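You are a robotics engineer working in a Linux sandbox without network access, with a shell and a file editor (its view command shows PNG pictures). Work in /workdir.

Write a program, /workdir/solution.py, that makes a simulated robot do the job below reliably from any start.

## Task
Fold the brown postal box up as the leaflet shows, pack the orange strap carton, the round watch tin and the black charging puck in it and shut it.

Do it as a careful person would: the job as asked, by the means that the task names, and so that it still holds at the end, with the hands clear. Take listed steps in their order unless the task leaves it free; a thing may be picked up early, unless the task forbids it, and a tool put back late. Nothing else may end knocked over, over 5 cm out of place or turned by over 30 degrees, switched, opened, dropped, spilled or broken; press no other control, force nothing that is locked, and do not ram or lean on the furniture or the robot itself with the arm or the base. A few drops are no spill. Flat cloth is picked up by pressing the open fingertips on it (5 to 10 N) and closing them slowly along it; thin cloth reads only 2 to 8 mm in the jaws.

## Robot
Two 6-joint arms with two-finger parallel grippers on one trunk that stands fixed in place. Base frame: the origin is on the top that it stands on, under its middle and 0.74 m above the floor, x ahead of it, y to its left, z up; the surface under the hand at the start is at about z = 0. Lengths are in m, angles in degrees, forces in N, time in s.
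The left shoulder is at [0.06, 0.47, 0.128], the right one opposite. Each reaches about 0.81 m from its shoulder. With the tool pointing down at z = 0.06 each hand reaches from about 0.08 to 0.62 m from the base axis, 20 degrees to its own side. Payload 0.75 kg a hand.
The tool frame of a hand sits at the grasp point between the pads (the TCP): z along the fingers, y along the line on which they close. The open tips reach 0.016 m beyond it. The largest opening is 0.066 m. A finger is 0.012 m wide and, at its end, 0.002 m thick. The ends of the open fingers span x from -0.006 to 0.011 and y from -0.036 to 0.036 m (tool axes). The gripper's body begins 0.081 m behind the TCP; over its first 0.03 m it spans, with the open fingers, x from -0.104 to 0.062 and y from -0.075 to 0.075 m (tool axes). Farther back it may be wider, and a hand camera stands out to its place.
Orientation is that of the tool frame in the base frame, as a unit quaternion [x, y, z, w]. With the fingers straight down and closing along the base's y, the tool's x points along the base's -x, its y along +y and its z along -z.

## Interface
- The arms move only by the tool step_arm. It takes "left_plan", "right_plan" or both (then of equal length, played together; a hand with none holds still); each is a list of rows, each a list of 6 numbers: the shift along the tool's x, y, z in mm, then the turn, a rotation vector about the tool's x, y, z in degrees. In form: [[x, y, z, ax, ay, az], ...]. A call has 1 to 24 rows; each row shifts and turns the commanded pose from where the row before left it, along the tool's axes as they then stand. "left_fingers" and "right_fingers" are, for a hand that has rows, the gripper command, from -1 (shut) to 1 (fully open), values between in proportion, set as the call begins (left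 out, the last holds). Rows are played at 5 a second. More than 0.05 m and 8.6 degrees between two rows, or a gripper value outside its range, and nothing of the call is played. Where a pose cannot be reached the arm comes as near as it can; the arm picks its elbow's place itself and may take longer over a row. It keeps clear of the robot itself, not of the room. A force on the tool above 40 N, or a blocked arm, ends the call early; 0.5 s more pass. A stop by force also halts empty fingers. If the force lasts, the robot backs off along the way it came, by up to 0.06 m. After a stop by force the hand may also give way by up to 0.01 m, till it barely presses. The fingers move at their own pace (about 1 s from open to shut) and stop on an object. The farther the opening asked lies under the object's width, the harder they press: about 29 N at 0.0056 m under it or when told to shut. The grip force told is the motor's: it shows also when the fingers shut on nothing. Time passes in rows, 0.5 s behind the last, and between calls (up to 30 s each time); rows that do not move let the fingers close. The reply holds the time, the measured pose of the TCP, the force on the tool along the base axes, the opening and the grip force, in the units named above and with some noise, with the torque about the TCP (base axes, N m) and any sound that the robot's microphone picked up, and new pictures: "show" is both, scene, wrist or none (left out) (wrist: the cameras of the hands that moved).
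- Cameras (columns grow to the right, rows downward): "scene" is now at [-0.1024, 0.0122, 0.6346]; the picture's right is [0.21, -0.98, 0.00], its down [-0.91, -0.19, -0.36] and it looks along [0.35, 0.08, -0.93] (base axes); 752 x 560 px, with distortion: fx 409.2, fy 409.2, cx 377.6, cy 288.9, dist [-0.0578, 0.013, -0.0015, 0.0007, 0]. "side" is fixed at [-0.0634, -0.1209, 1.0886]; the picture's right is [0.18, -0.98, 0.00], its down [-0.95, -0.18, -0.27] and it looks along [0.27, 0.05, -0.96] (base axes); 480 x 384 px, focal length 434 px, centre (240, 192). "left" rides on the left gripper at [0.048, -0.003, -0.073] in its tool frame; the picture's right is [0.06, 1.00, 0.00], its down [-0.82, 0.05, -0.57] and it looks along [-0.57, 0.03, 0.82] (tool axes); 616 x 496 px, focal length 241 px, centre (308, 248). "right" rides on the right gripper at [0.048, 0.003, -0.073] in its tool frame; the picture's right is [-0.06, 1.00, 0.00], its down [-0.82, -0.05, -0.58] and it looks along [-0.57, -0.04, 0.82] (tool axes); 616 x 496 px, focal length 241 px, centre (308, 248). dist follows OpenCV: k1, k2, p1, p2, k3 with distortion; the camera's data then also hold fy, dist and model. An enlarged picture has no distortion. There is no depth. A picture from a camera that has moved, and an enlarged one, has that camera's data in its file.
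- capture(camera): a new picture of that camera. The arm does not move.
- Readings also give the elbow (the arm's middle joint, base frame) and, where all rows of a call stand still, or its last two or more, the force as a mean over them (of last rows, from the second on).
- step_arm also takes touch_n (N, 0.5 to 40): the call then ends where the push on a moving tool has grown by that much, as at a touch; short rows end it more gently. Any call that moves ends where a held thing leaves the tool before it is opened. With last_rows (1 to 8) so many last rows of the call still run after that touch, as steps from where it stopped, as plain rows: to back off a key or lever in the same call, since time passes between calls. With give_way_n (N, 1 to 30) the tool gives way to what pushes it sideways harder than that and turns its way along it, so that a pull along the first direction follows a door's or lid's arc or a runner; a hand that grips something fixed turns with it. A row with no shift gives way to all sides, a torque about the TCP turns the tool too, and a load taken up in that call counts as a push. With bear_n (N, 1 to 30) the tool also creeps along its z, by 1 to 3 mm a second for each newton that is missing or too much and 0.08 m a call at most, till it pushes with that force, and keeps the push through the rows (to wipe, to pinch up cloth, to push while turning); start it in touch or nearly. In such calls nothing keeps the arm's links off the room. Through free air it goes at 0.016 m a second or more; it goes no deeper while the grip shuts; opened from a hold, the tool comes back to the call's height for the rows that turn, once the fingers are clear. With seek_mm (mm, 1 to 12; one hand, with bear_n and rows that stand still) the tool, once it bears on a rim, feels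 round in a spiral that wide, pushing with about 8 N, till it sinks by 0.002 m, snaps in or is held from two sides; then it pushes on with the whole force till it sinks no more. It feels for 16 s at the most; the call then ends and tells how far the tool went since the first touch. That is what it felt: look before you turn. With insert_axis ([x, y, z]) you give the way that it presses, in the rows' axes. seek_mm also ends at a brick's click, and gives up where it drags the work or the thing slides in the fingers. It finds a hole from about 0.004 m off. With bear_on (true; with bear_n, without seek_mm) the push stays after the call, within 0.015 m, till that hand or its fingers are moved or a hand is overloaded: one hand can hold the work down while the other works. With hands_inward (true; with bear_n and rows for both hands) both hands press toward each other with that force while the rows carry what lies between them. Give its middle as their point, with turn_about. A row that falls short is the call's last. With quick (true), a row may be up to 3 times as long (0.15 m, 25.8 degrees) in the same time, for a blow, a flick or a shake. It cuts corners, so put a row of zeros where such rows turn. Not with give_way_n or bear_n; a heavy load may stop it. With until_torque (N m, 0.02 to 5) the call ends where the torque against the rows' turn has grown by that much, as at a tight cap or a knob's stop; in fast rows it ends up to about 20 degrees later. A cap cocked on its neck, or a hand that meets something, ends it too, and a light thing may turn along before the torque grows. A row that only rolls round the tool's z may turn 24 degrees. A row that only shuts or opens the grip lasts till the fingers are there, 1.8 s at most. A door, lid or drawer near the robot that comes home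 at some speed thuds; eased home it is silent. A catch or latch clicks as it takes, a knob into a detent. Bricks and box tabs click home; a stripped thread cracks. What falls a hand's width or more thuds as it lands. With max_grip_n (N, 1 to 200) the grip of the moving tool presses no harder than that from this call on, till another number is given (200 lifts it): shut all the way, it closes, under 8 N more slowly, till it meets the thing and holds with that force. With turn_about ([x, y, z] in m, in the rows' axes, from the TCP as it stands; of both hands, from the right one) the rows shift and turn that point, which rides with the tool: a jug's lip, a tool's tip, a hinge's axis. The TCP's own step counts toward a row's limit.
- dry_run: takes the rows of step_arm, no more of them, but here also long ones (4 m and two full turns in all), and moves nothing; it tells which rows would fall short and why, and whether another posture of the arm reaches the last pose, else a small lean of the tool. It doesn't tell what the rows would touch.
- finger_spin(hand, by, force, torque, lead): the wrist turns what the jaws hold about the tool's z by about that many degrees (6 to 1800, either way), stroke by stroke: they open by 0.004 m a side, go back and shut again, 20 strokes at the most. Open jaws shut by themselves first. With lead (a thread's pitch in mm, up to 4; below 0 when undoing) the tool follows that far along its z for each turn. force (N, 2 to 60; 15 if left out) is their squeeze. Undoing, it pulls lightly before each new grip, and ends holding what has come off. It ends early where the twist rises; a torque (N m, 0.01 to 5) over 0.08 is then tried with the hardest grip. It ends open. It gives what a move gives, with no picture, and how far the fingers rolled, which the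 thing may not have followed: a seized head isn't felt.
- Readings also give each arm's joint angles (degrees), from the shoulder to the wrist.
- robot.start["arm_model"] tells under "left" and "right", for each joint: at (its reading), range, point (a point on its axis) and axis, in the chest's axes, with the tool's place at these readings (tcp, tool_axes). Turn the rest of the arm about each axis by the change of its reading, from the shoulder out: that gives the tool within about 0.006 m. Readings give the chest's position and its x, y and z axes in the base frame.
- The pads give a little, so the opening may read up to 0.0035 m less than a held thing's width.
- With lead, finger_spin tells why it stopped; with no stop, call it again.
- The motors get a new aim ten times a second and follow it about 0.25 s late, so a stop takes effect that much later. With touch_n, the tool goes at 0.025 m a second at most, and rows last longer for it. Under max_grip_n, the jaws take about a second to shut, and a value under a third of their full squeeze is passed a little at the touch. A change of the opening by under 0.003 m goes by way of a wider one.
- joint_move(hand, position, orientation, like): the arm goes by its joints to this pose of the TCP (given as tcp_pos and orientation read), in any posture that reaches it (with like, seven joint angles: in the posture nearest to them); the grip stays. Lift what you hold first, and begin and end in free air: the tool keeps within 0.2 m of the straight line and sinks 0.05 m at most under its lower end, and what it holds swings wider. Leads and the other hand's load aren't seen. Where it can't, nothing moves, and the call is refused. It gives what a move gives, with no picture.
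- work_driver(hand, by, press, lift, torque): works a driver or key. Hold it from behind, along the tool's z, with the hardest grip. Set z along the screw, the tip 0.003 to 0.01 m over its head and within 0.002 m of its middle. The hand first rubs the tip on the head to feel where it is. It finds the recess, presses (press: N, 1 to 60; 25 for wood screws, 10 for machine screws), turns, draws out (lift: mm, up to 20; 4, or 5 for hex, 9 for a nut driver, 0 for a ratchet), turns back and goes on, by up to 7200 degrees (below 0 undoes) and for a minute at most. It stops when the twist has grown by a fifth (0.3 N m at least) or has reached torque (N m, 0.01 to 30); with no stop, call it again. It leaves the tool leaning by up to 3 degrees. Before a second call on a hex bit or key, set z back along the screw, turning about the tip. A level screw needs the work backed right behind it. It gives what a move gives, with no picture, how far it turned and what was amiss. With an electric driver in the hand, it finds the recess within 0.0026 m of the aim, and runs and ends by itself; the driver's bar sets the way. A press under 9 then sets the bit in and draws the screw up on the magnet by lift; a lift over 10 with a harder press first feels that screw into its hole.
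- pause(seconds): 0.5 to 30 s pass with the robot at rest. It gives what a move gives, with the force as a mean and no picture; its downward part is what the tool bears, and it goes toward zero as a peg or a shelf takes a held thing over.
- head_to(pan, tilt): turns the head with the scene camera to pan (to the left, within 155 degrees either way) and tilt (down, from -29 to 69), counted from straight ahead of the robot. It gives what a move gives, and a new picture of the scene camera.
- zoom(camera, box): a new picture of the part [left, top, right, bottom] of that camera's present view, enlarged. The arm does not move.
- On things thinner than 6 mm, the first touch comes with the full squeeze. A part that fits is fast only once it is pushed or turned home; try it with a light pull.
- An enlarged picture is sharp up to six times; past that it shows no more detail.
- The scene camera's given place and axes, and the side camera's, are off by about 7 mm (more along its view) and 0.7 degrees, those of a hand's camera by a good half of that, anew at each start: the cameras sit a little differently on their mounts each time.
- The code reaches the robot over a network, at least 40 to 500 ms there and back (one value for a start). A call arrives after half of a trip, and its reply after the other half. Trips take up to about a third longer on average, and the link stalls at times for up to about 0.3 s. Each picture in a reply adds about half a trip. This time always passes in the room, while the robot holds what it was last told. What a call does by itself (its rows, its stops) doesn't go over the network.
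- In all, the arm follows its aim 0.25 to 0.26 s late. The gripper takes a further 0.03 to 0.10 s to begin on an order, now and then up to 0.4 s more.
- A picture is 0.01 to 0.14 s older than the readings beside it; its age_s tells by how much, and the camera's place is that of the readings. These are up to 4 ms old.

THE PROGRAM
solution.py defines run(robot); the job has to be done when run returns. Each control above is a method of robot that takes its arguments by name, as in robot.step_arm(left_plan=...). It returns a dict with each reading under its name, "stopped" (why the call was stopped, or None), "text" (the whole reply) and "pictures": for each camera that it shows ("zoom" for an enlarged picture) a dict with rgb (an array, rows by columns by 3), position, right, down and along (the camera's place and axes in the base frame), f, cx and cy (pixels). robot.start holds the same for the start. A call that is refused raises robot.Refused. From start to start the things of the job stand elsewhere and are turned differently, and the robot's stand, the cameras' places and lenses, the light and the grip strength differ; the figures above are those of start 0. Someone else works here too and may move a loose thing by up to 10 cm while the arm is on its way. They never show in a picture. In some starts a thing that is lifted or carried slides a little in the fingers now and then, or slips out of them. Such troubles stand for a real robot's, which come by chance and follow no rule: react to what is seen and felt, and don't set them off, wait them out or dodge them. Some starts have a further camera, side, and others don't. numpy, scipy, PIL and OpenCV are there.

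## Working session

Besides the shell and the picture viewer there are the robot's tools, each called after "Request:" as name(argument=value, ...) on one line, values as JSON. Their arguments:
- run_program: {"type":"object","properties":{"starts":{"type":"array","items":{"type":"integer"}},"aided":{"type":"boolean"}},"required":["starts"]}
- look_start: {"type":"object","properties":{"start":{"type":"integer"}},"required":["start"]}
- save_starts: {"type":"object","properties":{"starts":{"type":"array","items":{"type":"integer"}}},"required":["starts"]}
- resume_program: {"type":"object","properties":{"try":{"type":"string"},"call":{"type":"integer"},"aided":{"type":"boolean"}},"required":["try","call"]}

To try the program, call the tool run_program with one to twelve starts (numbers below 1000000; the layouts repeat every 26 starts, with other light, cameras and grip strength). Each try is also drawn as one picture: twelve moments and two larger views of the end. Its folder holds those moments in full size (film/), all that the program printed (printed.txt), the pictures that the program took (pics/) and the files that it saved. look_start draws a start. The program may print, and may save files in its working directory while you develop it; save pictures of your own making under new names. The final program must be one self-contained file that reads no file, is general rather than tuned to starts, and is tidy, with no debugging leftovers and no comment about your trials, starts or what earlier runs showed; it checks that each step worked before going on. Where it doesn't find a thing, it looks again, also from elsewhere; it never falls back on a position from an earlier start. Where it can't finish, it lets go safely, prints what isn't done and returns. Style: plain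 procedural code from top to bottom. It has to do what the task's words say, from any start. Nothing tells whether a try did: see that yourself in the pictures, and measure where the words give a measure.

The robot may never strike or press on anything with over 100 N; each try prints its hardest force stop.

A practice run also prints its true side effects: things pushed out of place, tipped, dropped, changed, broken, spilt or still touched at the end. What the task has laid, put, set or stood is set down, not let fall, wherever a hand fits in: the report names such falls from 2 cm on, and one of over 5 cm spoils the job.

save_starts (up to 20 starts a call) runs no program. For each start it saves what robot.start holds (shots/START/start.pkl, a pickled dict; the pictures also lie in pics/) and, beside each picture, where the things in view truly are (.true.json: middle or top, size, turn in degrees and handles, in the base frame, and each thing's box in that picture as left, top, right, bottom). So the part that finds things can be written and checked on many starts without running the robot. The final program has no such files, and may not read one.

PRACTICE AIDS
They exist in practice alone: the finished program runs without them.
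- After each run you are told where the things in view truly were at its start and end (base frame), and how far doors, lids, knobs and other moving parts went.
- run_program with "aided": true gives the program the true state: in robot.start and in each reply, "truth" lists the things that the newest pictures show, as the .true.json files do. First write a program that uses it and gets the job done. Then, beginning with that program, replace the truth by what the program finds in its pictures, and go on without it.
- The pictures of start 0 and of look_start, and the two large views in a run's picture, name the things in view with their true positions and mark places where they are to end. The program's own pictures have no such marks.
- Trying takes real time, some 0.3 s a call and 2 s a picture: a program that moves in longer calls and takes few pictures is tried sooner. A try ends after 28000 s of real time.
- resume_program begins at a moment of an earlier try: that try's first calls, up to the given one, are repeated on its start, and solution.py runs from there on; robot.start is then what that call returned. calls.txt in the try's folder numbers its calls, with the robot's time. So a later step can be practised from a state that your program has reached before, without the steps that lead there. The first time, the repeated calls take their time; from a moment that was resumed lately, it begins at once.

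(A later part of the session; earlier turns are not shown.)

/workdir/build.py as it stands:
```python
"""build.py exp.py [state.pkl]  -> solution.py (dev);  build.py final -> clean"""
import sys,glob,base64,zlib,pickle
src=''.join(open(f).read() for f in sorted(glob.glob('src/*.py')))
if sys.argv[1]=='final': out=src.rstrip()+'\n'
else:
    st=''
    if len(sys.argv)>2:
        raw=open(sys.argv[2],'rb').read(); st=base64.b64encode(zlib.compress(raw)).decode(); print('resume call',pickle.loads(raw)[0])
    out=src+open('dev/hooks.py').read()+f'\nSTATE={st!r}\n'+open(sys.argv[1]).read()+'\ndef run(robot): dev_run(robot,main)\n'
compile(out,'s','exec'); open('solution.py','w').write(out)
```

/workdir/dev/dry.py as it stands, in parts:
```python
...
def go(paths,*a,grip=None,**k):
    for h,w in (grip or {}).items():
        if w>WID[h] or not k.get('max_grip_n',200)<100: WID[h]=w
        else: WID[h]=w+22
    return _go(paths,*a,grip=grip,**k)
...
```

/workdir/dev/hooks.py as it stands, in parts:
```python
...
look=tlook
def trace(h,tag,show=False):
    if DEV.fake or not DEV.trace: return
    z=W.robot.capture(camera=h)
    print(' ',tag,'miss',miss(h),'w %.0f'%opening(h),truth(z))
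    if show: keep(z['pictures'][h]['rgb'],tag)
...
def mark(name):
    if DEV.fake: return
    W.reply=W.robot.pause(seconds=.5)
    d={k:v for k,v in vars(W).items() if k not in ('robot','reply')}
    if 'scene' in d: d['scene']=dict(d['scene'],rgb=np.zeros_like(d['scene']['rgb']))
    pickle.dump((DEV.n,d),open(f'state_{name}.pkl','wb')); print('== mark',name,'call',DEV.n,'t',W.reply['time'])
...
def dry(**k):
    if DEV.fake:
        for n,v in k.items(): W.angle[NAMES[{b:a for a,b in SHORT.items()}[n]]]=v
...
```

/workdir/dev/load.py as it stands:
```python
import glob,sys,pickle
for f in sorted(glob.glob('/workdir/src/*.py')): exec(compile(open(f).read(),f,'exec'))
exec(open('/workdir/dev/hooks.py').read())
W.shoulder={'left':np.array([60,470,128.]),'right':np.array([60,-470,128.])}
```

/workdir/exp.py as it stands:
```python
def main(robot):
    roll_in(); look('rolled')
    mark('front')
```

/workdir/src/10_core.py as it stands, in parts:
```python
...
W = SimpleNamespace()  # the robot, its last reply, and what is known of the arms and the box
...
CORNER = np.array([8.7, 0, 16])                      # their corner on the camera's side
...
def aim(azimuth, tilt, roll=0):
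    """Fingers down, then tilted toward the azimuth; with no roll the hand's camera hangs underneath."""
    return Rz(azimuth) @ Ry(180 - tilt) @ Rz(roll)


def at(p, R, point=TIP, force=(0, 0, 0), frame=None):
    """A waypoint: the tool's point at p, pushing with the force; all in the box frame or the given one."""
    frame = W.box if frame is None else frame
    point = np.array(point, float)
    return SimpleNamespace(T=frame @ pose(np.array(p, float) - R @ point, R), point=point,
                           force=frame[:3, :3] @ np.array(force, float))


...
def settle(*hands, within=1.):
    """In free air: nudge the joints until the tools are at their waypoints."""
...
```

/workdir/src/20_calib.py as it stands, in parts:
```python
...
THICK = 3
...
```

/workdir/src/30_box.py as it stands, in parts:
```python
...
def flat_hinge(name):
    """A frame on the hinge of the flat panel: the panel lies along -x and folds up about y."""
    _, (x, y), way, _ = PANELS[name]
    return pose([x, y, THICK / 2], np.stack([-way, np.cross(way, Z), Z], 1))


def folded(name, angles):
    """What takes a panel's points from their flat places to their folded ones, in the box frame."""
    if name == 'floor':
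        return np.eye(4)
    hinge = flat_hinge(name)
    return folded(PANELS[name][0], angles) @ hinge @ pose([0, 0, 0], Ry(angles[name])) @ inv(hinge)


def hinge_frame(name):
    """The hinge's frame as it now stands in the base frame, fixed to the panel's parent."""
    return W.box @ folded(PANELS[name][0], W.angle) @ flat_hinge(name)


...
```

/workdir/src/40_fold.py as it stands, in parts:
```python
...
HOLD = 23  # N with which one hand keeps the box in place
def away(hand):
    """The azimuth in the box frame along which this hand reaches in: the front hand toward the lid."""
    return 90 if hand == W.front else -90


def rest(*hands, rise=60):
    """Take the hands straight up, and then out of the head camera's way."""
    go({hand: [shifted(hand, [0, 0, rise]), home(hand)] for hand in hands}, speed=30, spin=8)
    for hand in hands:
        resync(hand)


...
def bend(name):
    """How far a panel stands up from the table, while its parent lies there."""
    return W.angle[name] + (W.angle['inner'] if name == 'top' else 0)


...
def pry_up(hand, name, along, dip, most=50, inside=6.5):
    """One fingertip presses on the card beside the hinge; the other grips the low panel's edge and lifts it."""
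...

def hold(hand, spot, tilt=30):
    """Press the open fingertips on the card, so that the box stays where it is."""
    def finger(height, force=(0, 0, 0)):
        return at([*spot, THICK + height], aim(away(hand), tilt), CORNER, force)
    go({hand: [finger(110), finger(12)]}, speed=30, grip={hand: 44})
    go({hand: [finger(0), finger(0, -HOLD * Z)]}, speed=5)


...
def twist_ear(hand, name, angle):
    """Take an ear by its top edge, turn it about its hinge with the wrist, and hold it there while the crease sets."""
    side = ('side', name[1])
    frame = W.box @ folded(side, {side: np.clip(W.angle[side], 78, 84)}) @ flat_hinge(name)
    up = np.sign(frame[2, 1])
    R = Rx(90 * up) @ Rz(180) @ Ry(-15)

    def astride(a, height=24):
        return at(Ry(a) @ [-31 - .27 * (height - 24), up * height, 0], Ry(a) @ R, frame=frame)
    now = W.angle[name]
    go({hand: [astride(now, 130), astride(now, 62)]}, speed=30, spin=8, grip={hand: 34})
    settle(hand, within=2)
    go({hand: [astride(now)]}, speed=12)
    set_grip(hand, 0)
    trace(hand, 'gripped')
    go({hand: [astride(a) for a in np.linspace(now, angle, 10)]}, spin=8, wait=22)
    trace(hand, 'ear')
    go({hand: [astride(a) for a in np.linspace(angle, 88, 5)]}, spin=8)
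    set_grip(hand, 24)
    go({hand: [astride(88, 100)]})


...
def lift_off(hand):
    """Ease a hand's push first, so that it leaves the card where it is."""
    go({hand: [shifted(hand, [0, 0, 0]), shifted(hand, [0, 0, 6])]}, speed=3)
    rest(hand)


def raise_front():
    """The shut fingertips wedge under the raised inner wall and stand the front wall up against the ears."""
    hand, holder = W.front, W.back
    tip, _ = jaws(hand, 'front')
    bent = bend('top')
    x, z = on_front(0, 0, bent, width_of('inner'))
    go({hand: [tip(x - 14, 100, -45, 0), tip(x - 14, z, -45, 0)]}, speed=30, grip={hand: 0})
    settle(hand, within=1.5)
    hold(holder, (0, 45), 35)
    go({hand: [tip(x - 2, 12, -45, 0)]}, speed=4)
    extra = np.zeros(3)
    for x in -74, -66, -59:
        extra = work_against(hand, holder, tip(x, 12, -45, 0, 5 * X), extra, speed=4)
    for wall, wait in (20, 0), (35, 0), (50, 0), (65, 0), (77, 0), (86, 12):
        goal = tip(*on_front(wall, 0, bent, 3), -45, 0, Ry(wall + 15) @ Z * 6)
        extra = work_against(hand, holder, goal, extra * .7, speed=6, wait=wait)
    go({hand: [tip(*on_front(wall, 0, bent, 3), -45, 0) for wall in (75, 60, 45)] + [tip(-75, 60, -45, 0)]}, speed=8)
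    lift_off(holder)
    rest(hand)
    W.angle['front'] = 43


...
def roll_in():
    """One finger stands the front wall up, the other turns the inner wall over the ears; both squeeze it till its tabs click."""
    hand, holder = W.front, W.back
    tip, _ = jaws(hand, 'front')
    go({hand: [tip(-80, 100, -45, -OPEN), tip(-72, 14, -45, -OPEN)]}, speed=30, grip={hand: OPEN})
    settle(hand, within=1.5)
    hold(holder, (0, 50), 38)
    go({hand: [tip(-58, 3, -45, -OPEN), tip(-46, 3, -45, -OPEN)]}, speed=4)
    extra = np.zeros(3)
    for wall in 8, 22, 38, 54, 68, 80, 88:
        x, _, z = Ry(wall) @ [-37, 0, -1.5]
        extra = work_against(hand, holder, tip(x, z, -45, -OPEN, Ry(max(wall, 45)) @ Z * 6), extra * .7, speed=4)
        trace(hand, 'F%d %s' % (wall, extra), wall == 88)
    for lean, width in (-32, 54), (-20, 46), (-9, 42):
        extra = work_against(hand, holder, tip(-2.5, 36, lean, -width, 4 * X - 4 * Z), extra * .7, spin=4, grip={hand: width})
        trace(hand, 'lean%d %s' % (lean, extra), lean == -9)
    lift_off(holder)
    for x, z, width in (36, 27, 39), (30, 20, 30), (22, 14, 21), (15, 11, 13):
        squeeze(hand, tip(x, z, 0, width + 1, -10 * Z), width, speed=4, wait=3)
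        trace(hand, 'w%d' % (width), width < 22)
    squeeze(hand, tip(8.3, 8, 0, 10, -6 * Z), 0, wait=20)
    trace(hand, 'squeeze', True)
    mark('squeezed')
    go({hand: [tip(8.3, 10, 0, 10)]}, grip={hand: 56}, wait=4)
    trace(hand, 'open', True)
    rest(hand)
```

```bash
cd /workdir
grep -n -i "sound\|click" runs/042_start0/printed.txt runs/042_start0/calls.txt | head; python3 - <<'E'
import pickle
from types import SimpleNamespace
L=pickle.load(open('/workdir/runs/042_start0/log.pkl','rb'))
for e in L[-12:]:
    r=e['r']; print(e['n'],r['time'],r['left_width'],r['left_finger_force'],[k for k in r if 'sound' in k or 'heard' in k])
print(L[-6]['r']['text'][:900])
E
```

```text
324 511.7 0.0418 0.1 []
326 514.5 0.0421 0.2 []
327 517.9 0.0421 0.1 []
329 520.7 0.0392 0.0 []
331 523.0 0.0284 2.4 []
333 524.7 0.0227 9.0 []
335 526.4 0.0173 20.0 []
337 531.8 0.0083 27.4 []
339 533.0 0.0083 28.0 []
340 535.0 0.0562 0.2 []
342 539.5 0.0562 0.0 []
351 542.4 0.0562 0.2 []
time: 526.4
left_tcp_pos: [0.1896, -0.0456, 0.0279]
left_orientation: [0.017, 1.0, -0.017, -0.003]
left_wrist_force: [0.8, -8.9, 8.8]
left_mean force: [1.71, -8.85, 8.11]
left_torque: [-0.2, -0.07, 0.11]
left_width: 0.0173
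left_finger_force: 20.0
left_joint angles: [75.5, 40.3, 0.0, 67.4, 1.0, 70.5, 73.2]
left_elbow: [0.12, 0.2381, 0.318]
right_tcp_pos: [0.236, -0.4039, 0.2434]
right_orientation: [-0.365, 0.931, -0.018, -0.005]
right_wrist_force: [-0.2, 1.2, 1.4]
right_mean force: [-0.12, -0.16, 1.83]
right_torque: [0.02, 0.04, 0.0]
right_width: 0.0439
right_finger_force: 0.2
right_joint angles: [22.7, -32.0, 0.0, 116.4, -2.0, 96.2, -20.3]
right_elbow: [-0.04, -0.5119, 0.414]
left joints allow a turn about the tool's z of: [240.0, -100.0]
chest position: [0.0001, -0.0002, 0.1282]
chest axes: [[1.0, 0.0, 0.0001], [0.0, 1.0, 0.0], [-0.0001, 0.0, 1.0]]
head pan, tilt: [0.0, 68.0]
```

View /workdir/runs/042_start0/sheet.jpg

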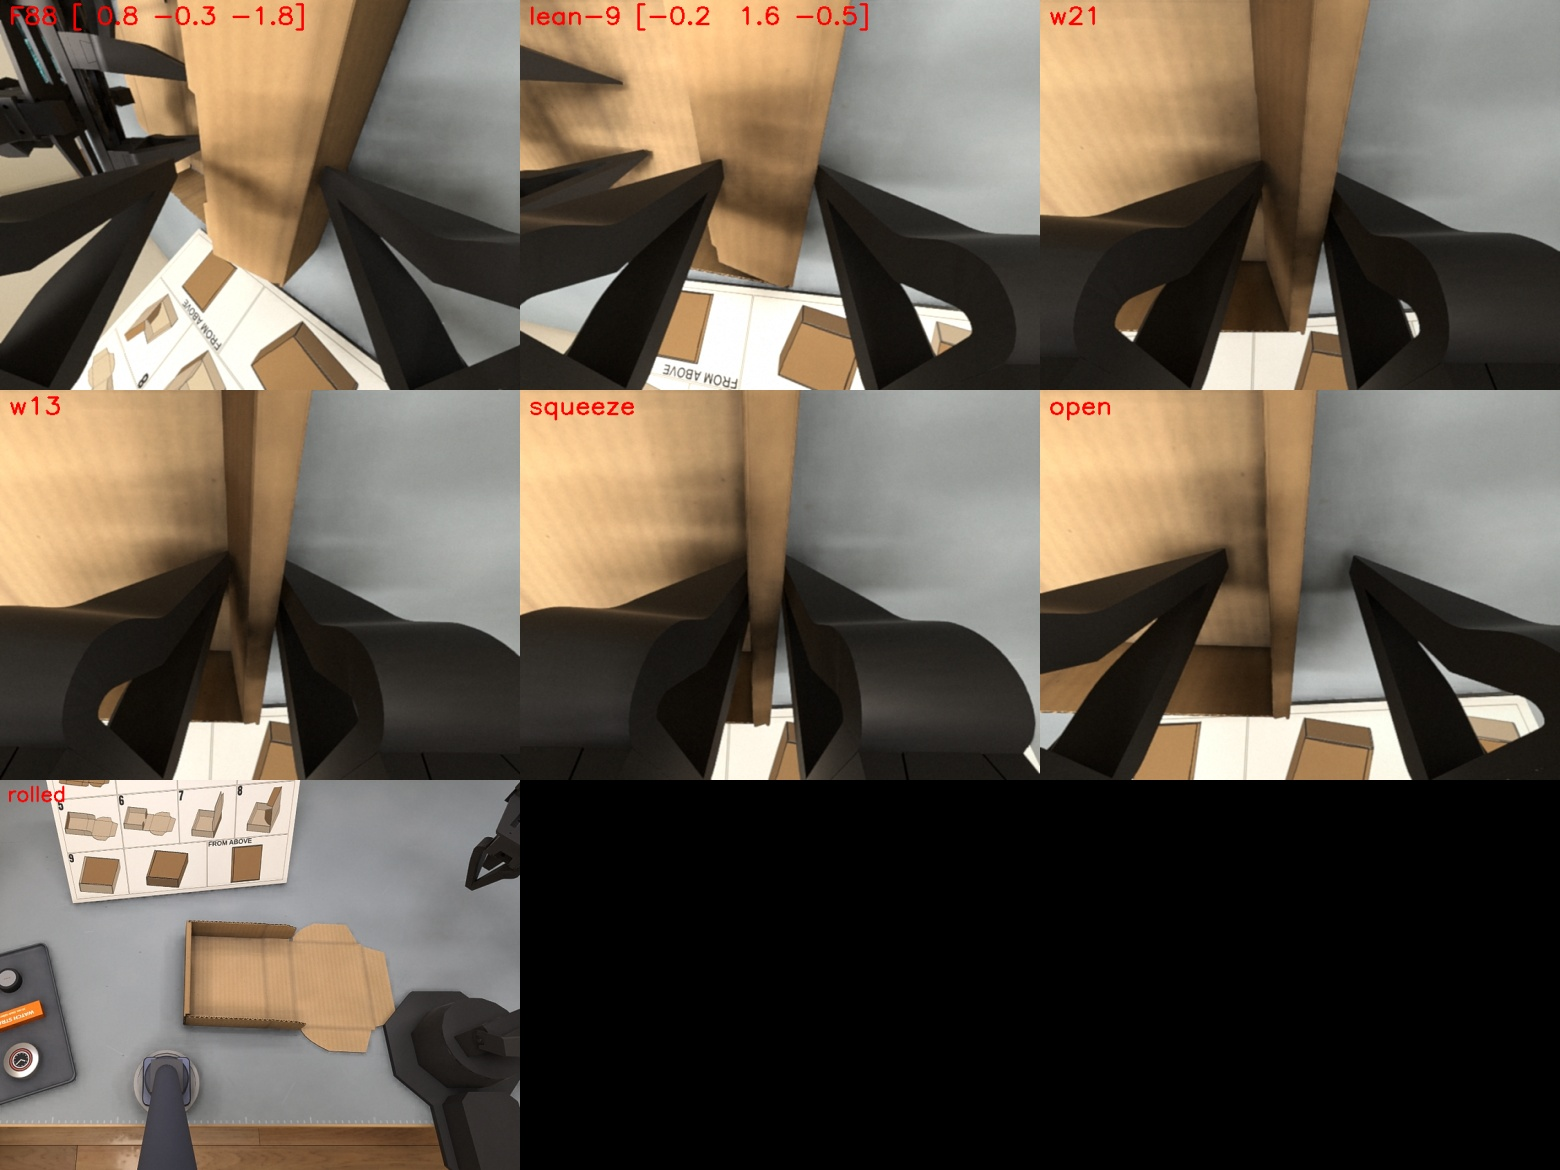

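```bash
cd /workdir
python3 - <<'E'
s=open('src/40_fold.py').read()
s=s.replace('''def hold(hand, spot, tilt=30):
    """Press the open fingertips on the card, so that the box stays where it is."""
    def finger(height, force=(0, 0, 0)):
        return at([*spot, THICK + height], aim(away(hand), tilt), CORNER, force)
    go({hand: [finger(110), finger(12)]}, speed=30, grip={hand: 44})
    go({hand: [finger(0), finger(0, -HOLD * Z)]}, speed=5)
''','''def hold(hand, spot, tilt, width=44, press=HOLD):
    """Press the open fingertips on the card, so that the box stays where it is."""
    def finger(height, force=(0, 0, 0)):
        return at(spot + height * Z, aim(away(hand), tilt), CORNER, force)
    go({hand: [finger(110), finger(12)]}, speed=30, grip={hand: width})
    if spot[2] > THICK:
        settle(hand)
    go({hand: [finger(0), finger(0, -press * Z)]}, speed=5)
''').replace("hold(holder, (0, 45), 35)","hold(holder, (0, 45, THICK), 35)").replace("hold(holder, (0, 50), 38)","hold(holder, (0, 50, THICK), 38)")
s=s.replace("""    side = ('side', name[1])
    frame = W.box @ folded(side, {side: np.clip(W.angle[side], 78, 84)}) @ flat_hinge(name)
""","""    frame = hinge_frame(name)
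""").replace("    trace(hand, 'gripped')\n","").replace("    mark('squeezed')\n","")
open('src/40_fold.py','w').write(s)
open('exp.py','w').write('''def raise_it(h,name,k,along=0,enough=20,**kw):
    for dip in (2.9,4.5,5.3):
        if bend(name)>enough: break
        pry_up(h,name,along,dip,**kw); W.angle[name]=25; dry(**{k:25}); look('pry '+k,False)
def main(robot):
    W.angle.update(front=90,top=77,inner=102)
    hold(W.front,(0,-70,52),3,66,30); go({W.front:[W.arm[W.front].goal]},wait=8); trace(W.front,'seat',True); lift_off(W.front); look('seated')
    hold(W.front,(0,-67.5,52),42)
    for s in (-1,1):
        twist_ear(W.back,('back ear',s),148); W.angle['back ear',s]=86; trace(W.front,'holder',s<0)
    rest(W.back); lift_off(W.front); look('ears'); mark('ears')
''')
E
python3 dev/dry.py runs/042_start0/state_front.pkl; python3 build.py exp.py runs/042_start0/state_front.pkl
```

```text
time 91.19999999999997
resume call 351
```

```bash
cd /workdir; ls; cat exp.py; wc -l src/*.py dev/*.py
```

```text
build.py
dev
exp.py
pics
runs
shots
solution.py
src
start0
v
def raise_it(h,name,k,along=0,enough=20,**kw):
    for dip in (2.9,4.5,5.3):
        if bend(name)>enough: break
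        pry_up(h,name,along,dip,**kw); W.angle[name]=25; dry(**{k:25}); look('pry '+k,False)
def main(robot):
    W.angle.update(front=90,top=77,inner=102)
    hold(W.front,(0,-70,52),3,66,30); go({W.front:[W.arm[W.front].goal]},wait=8); trace(W.front,'seat',True); lift_off(W.front); look('seated')
    hold(W.front,(0,-67.5,52),42)
    for s in (-1,1):
        twist_ear(W.back,('back ear',s),148); W.angle['back ear',s]=86; trace(W.front,'holder',s<0)
    rest(W.back); lift_off(W.front); look('ears'); mark('ears')
  299 src/10_core.py
  225 src/20_calib.py
   53 src/30_box.py
  246 src/40_fold.py
   42 dev/base.py
   66 dev/dry.py
   23 dev/geom.py
  108 dev/hooks.py
   27 dev/kin0.py
   43 dev/lib0.py
    4 dev/load.py
   22 dev/montage.py
   70 dev/move0.py
    9 dev/t.py
   26 dev/t1.py
   12 dev/t2.py
   13 dev/t3.py
   11 dev/t4.py
   15 dev/t_cal.py
   53 dev/vis0.py
 1367 total
```

```bash
cd /workdir; cat src/10_core.py
```

```text
"""Fold a postal box with two arms, pack three goods in it and shut it.

Lengths are in mm and angles in degrees. The box frame has its origin under the middle of the
floor panel, X across the box, Y from the double front wall to the lid's hinge, and Z up.
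"""
from types import SimpleNamespace

import cv2
import numpy as np
from scipy.ndimage import gaussian_filter, map_coordinates
from scipy.optimize import least_squares
from scipy.spatial.transform import Rotation

HANDS = ('left', 'right')
X, Y, Z = np.eye(3)
W = SimpleNamespace()  # the robot, its last reply, and what is known of the arms and the box


class Failed(Exception):
    """A step of the job could not be done."""


class Stopped(Failed):
    """The robot ended a move early."""


# ---------------------------------------------------------------- geometry

def unit(v):
    return np.asarray(v, float) / np.linalg.norm(v)


def cos_sin(angle):
    return np.cos(np.radians(angle)), np.sin(np.radians(angle))


def Rx(angle):
    c, s = cos_sin(angle)
    return np.array([[1, 0, 0], [0, c, -s], [0, s, c]])


def Ry(angle):
    c, s = cos_sin(angle)
    return np.array([[c, 0, s], [0, 1, 0], [-s, 0, c]])


def Rz(angle):
    c, s = cos_sin(angle)
    return np.array([[c, -s, 0], [s, c, 0], [0, 0, 1]])


def rotvec(R):
    return np.degrees(Rotation.from_matrix(R).as_rotvec())


def turn(vector):
    return cv2.Rodrigues(np.radians(np.asarray(vector, float)))[0]


def pose(p, R=np.eye(3)):
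    T = np.eye(4)
    T[:3, :3], T[:3, 3] = R, p
    return T


def inv(T):
    return pose(-T[:3, :3].T @ T[:3, 3], T[:3, :3].T)


def apply(T, p):
    return np.asarray(p, float) @ T[:3, :3].T + T[:3, 3]


def twist(x):
    return pose(x[:3], turn(x[3:6]))


def flat_pose(x, y, yaw):
    return pose([x, y, 0], Rz(yaw))


def yaw_of(T):
    return np.degrees(np.arctan2(T[1, 0], T[0, 0]))


def wrap(angle):
    return (angle + 180) % 360 - 180


# ---------------------------------------------------------------- the arms' model

UPPER_ARM, ELBOW_OFFSET, FOREARM, HAND = 300, 59.55, 300, 199.7
STIFFNESS = np.array([100, 260, 222, 40, 90, 20.])   # N m per radian
SAG = np.array([0, .16, .17, .5, .4, 0])             # degrees per N m of weight
FRICTION = np.array([.28, .1, .44, .18, .14, .3])    # degrees that a moving joint trails by
LOAD_FRICTION = np.array([0, .095, 0, 0, 0, 0])      # more of that per N m of weight
TIP = np.array([3.5, 0, 16])                         # middle of the fingers' ends, tool frame
CORNER = np.array([8.7, 0, 16])                      # their corner on the camera's side
OPEN = 66


def chain(hand, q):
    """The tool's pose, and a point on each joint's axis and its direction."""
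    shoulder = W.shoulder[hand]
    R1 = Rz(q[0])
    R2 = R1 @ Ry(q[1])
    R3 = R2 @ Ry(q[2])
    R4 = R3 @ Rz(q[3])
    R5 = R4 @ Ry(q[4])
    R6 = R5 @ Rz(q[5])
    elbow = shoulder + R2 @ [ELBOW_OFFSET, 0, UPPER_ARM]
    wrist = elbow + R3[:, 2] * FOREARM
    points = np.array([shoulder, shoulder, elbow, wrist, wrist, wrist])
    axes = np.array([R1[:, 2], R1[:, 1], R1[:, 1], R3[:, 2], R4[:, 1], R5[:, 2]])
    return pose(wrist + R6[:, 2] * HAND, R6), points, axes


def forward(hand, q):
    return chain(hand, q)[0]


def inverse(hand, T, near):
    """The joint angles for a pose of the tool, in the posture nearest to the given angles."""
    w = T[:3, 3] - T[:3, 2] * HAND - W.shoulder[hand]
    upper, bend = np.hypot(UPPER_ARM, ELBOW_OFFSET), np.arctan2(ELBOW_OFFSET, UPPER_ARM)
    elbow = np.arccos(np.clip((w @ w - upper ** 2 - FOREARM ** 2) / (2 * upper * FOREARM), -1, 1))
    lift = np.arctan2(np.hypot(*w[:2]), w[2]) - np.arctan2(FOREARM * np.sin(elbow), upper + FOREARM * np.cos(elbow))
    arm = np.degrees([np.arctan2(w[1], w[0]), lift - bend, elbow + bend])
    M = (Rz(arm[0]) @ Ry(arm[1] + arm[2])).T @ T[:3, :3]
    options = [np.r_[arm, np.degrees([np.arctan2(s * M[1, 2], s * M[0, 2]), s * np.arccos(np.clip(M[2, 2], -1, 1)),
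                                      np.arctan2(s * M[2, 1], -s * M[2, 0])])] for s in (1, -1)]
    return min(options, key=lambda q: abs(q - near).sum())


def weight_torques(T, points, axes):
    masses = [(1, points[1] + .7 * (points[2] - points[1]), .79), (2, points[2] + .35 * (points[3] - points[2]), .32),
              (3, points[2] + .84 * (points[3] - points[2]), .41), (4, apply(T, [0, 0, -153]), .12),
              (5, apply(T, [-12, 0, -95]), .6)]
    torques = np.zeros(6)
    for joint, centre, mass in masses:
        torques[:joint + 1] -= np.cross(axes[:joint + 1], centre - points[:joint + 1])[:, 2] * 9.81 * mass / 1000
    return torques


def read_pose(reply, hand):
    return pose(np.array(reply[hand + '_tcp_pos']) * 1000, Rotation.from_quat(reply[hand + '_orientation']).as_matrix())


def read_joints(reply, hand):
    a, s = reply[hand + '_joint angles'], -1 if hand == 'left' else 1
    return inverse(hand, read_pose(reply, hand), np.array([s * a[0], a[1], a[3], s * a[4], a[5], s * a[6]]))


def true_pose(hand):
    """Where the tool is in the base frame, with the calibrated joint offsets."""
    return forward(hand, read_joints(W.reply, hand) + W.arm[hand].offset)


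def opening(hand):
    return W.reply[hand + '_width'] * 1000


# ---------------------------------------------------------------- moving

def aim(azimuth, tilt, roll=0):
    """Fingers down, then tilted toward the azimuth; with no roll the hand's camera hangs underneath."""
    return Rz(azimuth) @ Ry(180 - tilt) @ Rz(roll)


def at(p, R, point=TIP, force=(0, 0, 0), frame=None):
    """A waypoint: the tool's point at p, pushing with the force; all in the box frame or the given one."""
    frame = W.box if frame is None else frame
    point = np.array(point, float)
    return SimpleNamespace(T=frame @ pose(np.array(p, float) - R @ point, R), point=point,
                           force=frame[:3, :3] @ np.array(force, float))


def shifted(hand, shift):
    """The hand's present waypoint, shifted along the base's axes and without its push."""
    goal = W.arm[hand].goal
    return SimpleNamespace(T=pose(goal.T[:3, 3] + shift, goal.T[:3, :3]), point=goal.point, force=np.zeros(3))


def between(a, b, t):
    R = a.T[:3, :3] @ turn(t * rotvec(a.T[:3, :3].T @ b.T[:3, :3]))
    p = apply(a.T, b.point) * (1 - t) + apply(b.T, b.point) * t
    return SimpleNamespace(T=pose(p - R @ b.point, R), point=b.point, force=a.force * (1 - t) + b.force * t)


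def next_row(hand, goal):
    """The row that takes the tool to the goal: the command leads by the joints' sag, friction and spring."""
    arm = W.arm[hand]
    q = inverse(hand, goal.T, arm.q + arm.offset) - arm.offset
    arm.way = np.clip(arm.way + (q - arm.q) / .1, -1, 1)
    arm.q, arm.goal = q, goal
    T, points, axes = chain(hand, q)
    weight = weight_torques(T, points, axes)
    push = np.cross(axes, apply(T, goal.point) - points) @ goal.force / 1000
    free = np.clip(1 + goal.force[2] / 15, 0, 1)
    lead = free * (arm.bias + (FRICTION + LOAD_FRICTION * abs(weight)) * arm.way) - SAG * weight + np.degrees(push / STIFFNESS)
    command = forward(hand, q + lead)
    change = inv(arm.command) @ command
    arm.command = command
    row = np.r_[change[:3, 3], rotvec(change[:3, :3])]
    parts = int(max(np.linalg.norm(row[:3]) / 48, np.linalg.norm(row[3:]) / 8.4)) + 1
    return row, parts


def split_row(row, parts):
    step = turn(row[3:] / parts)
    return [[float(v) for v in np.r_[np.linalg.matrix_power(step.T, k) @ row[:3], row[3:]] / parts] for k in range(parts)]


def go(paths, speed=20, spin=6, grip=None, wait=0, **options):
    """Take each hand through its waypoints, all together, at most speed mm and spin degrees a row."""
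    rows = {hand: [] for hand in paths}
    for i in range(max(map(len, paths.values()))):
        legs = {hand: (W.arm[hand].goal, path[min(i, len(path) - 1)]) for hand, path in paths.items()}
        count = int(np.ceil(max(max(np.linalg.norm(apply(a.T, b.point) - apply(b.T, b.point)) / speed,
                                    np.linalg.norm(rotvec(a.T[:3, :3].T @ b.T[:3, :3])) / spin,
                                    np.linalg.norm(a.force - b.force) / 3, 1) for a, b in legs.values())))
        ease = [count - .3] if i == max(map(len, paths.values())) - 1 and speed > 8 else []
        for k in [*range(1, count), *ease, count]:
            steps = {hand: next_row(hand, between(a, b, k / count)) for hand, (a, b) in legs.items()}
            parts = max(parts for _, parts in steps.values())
            for hand, (row, _) in steps.items():
                rows[hand] += split_row(row, parts)
    play({hand: plan + [[0.] * 6] * wait for hand, plan in rows.items()}, grip, **options)


def play(rows, grip=None, **options):
    fingers = {hand + '_fingers': float(2 * width / OPEN - 1) for hand, width in (grip or {}).items()}
    for i in range(0, max(map(len, rows.values())), 24):
        W.reply = W.robot.step_arm(**{hand + '_plan': plan[i:i + 24] for hand, plan in rows.items()}, **fingers, **options)
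        if W.reply['stopped']:
            for hand in rows:
                take_up(hand, read_pose(W.reply, hand))
            raise Stopped('the arm was ' + W.reply['stopped'])


def set_grip(hand, width):
    rows = 1 + int(abs(width - opening(hand)) / 15)
    play({hand: [[0.] * 6] * rows}, {hand: width})


def miss(hand):
    """How far the tool's point is from its waypoint, along the box's axes."""
    goal = W.arm[hand].goal
    return W.box[:3, :3].T @ (apply(true_pose(hand), goal.point) - apply(goal.T, goal.point))


def settle(*hands, within=1.):
    """In free air: nudge the joints until the tools are at their waypoints."""
    for _ in range(4):
        off = [hand for hand in hands if np.linalg.norm(miss(hand)) > within]
        if not off:
            return
        for hand in off:
            arm = W.arm[hand]
            short = arm.q - read_joints(W.reply, hand)
            way = np.where(abs(short) > .04, np.sign(short), arm.way)
            arm.bias = np.clip(arm.bias + short * np.where(way * arm.way > .99, .8, .3), -.6, .6)
            arm.way = way
        go({hand: [W.arm[hand].goal] for hand in off}, wait=1)


def take_up(hand, command):
    """Begin anew from a known command."""
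    arm = W.arm[hand]
    arm.command, arm.q, arm.way = command, read_joints(W.reply, hand), np.zeros(6)
    arm.goal = SimpleNamespace(T=true_pose(hand), point=TIP, force=np.zeros(3))


def resync(hand):
    """In free air: go to the waypoint by the joints, after which the commanded pose is known exactly."""
    arm = W.arm[hand]
    arm.command = forward(hand, arm.q)
    W.reply = W.robot.joint_move(hand=hand, position=(arm.command[:3, 3] / 1000).tolist(),
                                 orientation=Rotation.from_matrix(arm.command[:3, :3]).as_quat().tolist())
    arm.bias, arm.way = np.zeros(6), np.zeros(6)


def home(hand):
    side = 1 if hand == 'left' else -1
    return at([230, 400 * side, 230], aim(-45 * side, 0), frame=np.eye(4))


def wake(robot):
    """Read the arms' data, and take both hands up and out of the head camera's way."""
    W.robot, W.reply, W.arm, W.shoulder = robot, robot.start, {}, {}
    for hand in HANDS:
        W.shoulder[hand] = (np.array(robot.start['arm_model'][hand]['point'][1]) + robot.start['chest position']) * 1000
        W.arm[hand] = SimpleNamespace(offset=np.zeros(6), bias=np.zeros(6), mount=None)
        take_up(hand, read_pose(robot.start, hand))
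    back = {hand: min(0, 230 - W.arm[hand].goal.T[0, 3]) for hand in HANDS}
    go({hand: [shifted(hand, [back[hand], 0, 20]), home(hand)] for hand in HANDS}, speed=30)
    for hand in HANDS:
        resync(hand)
```

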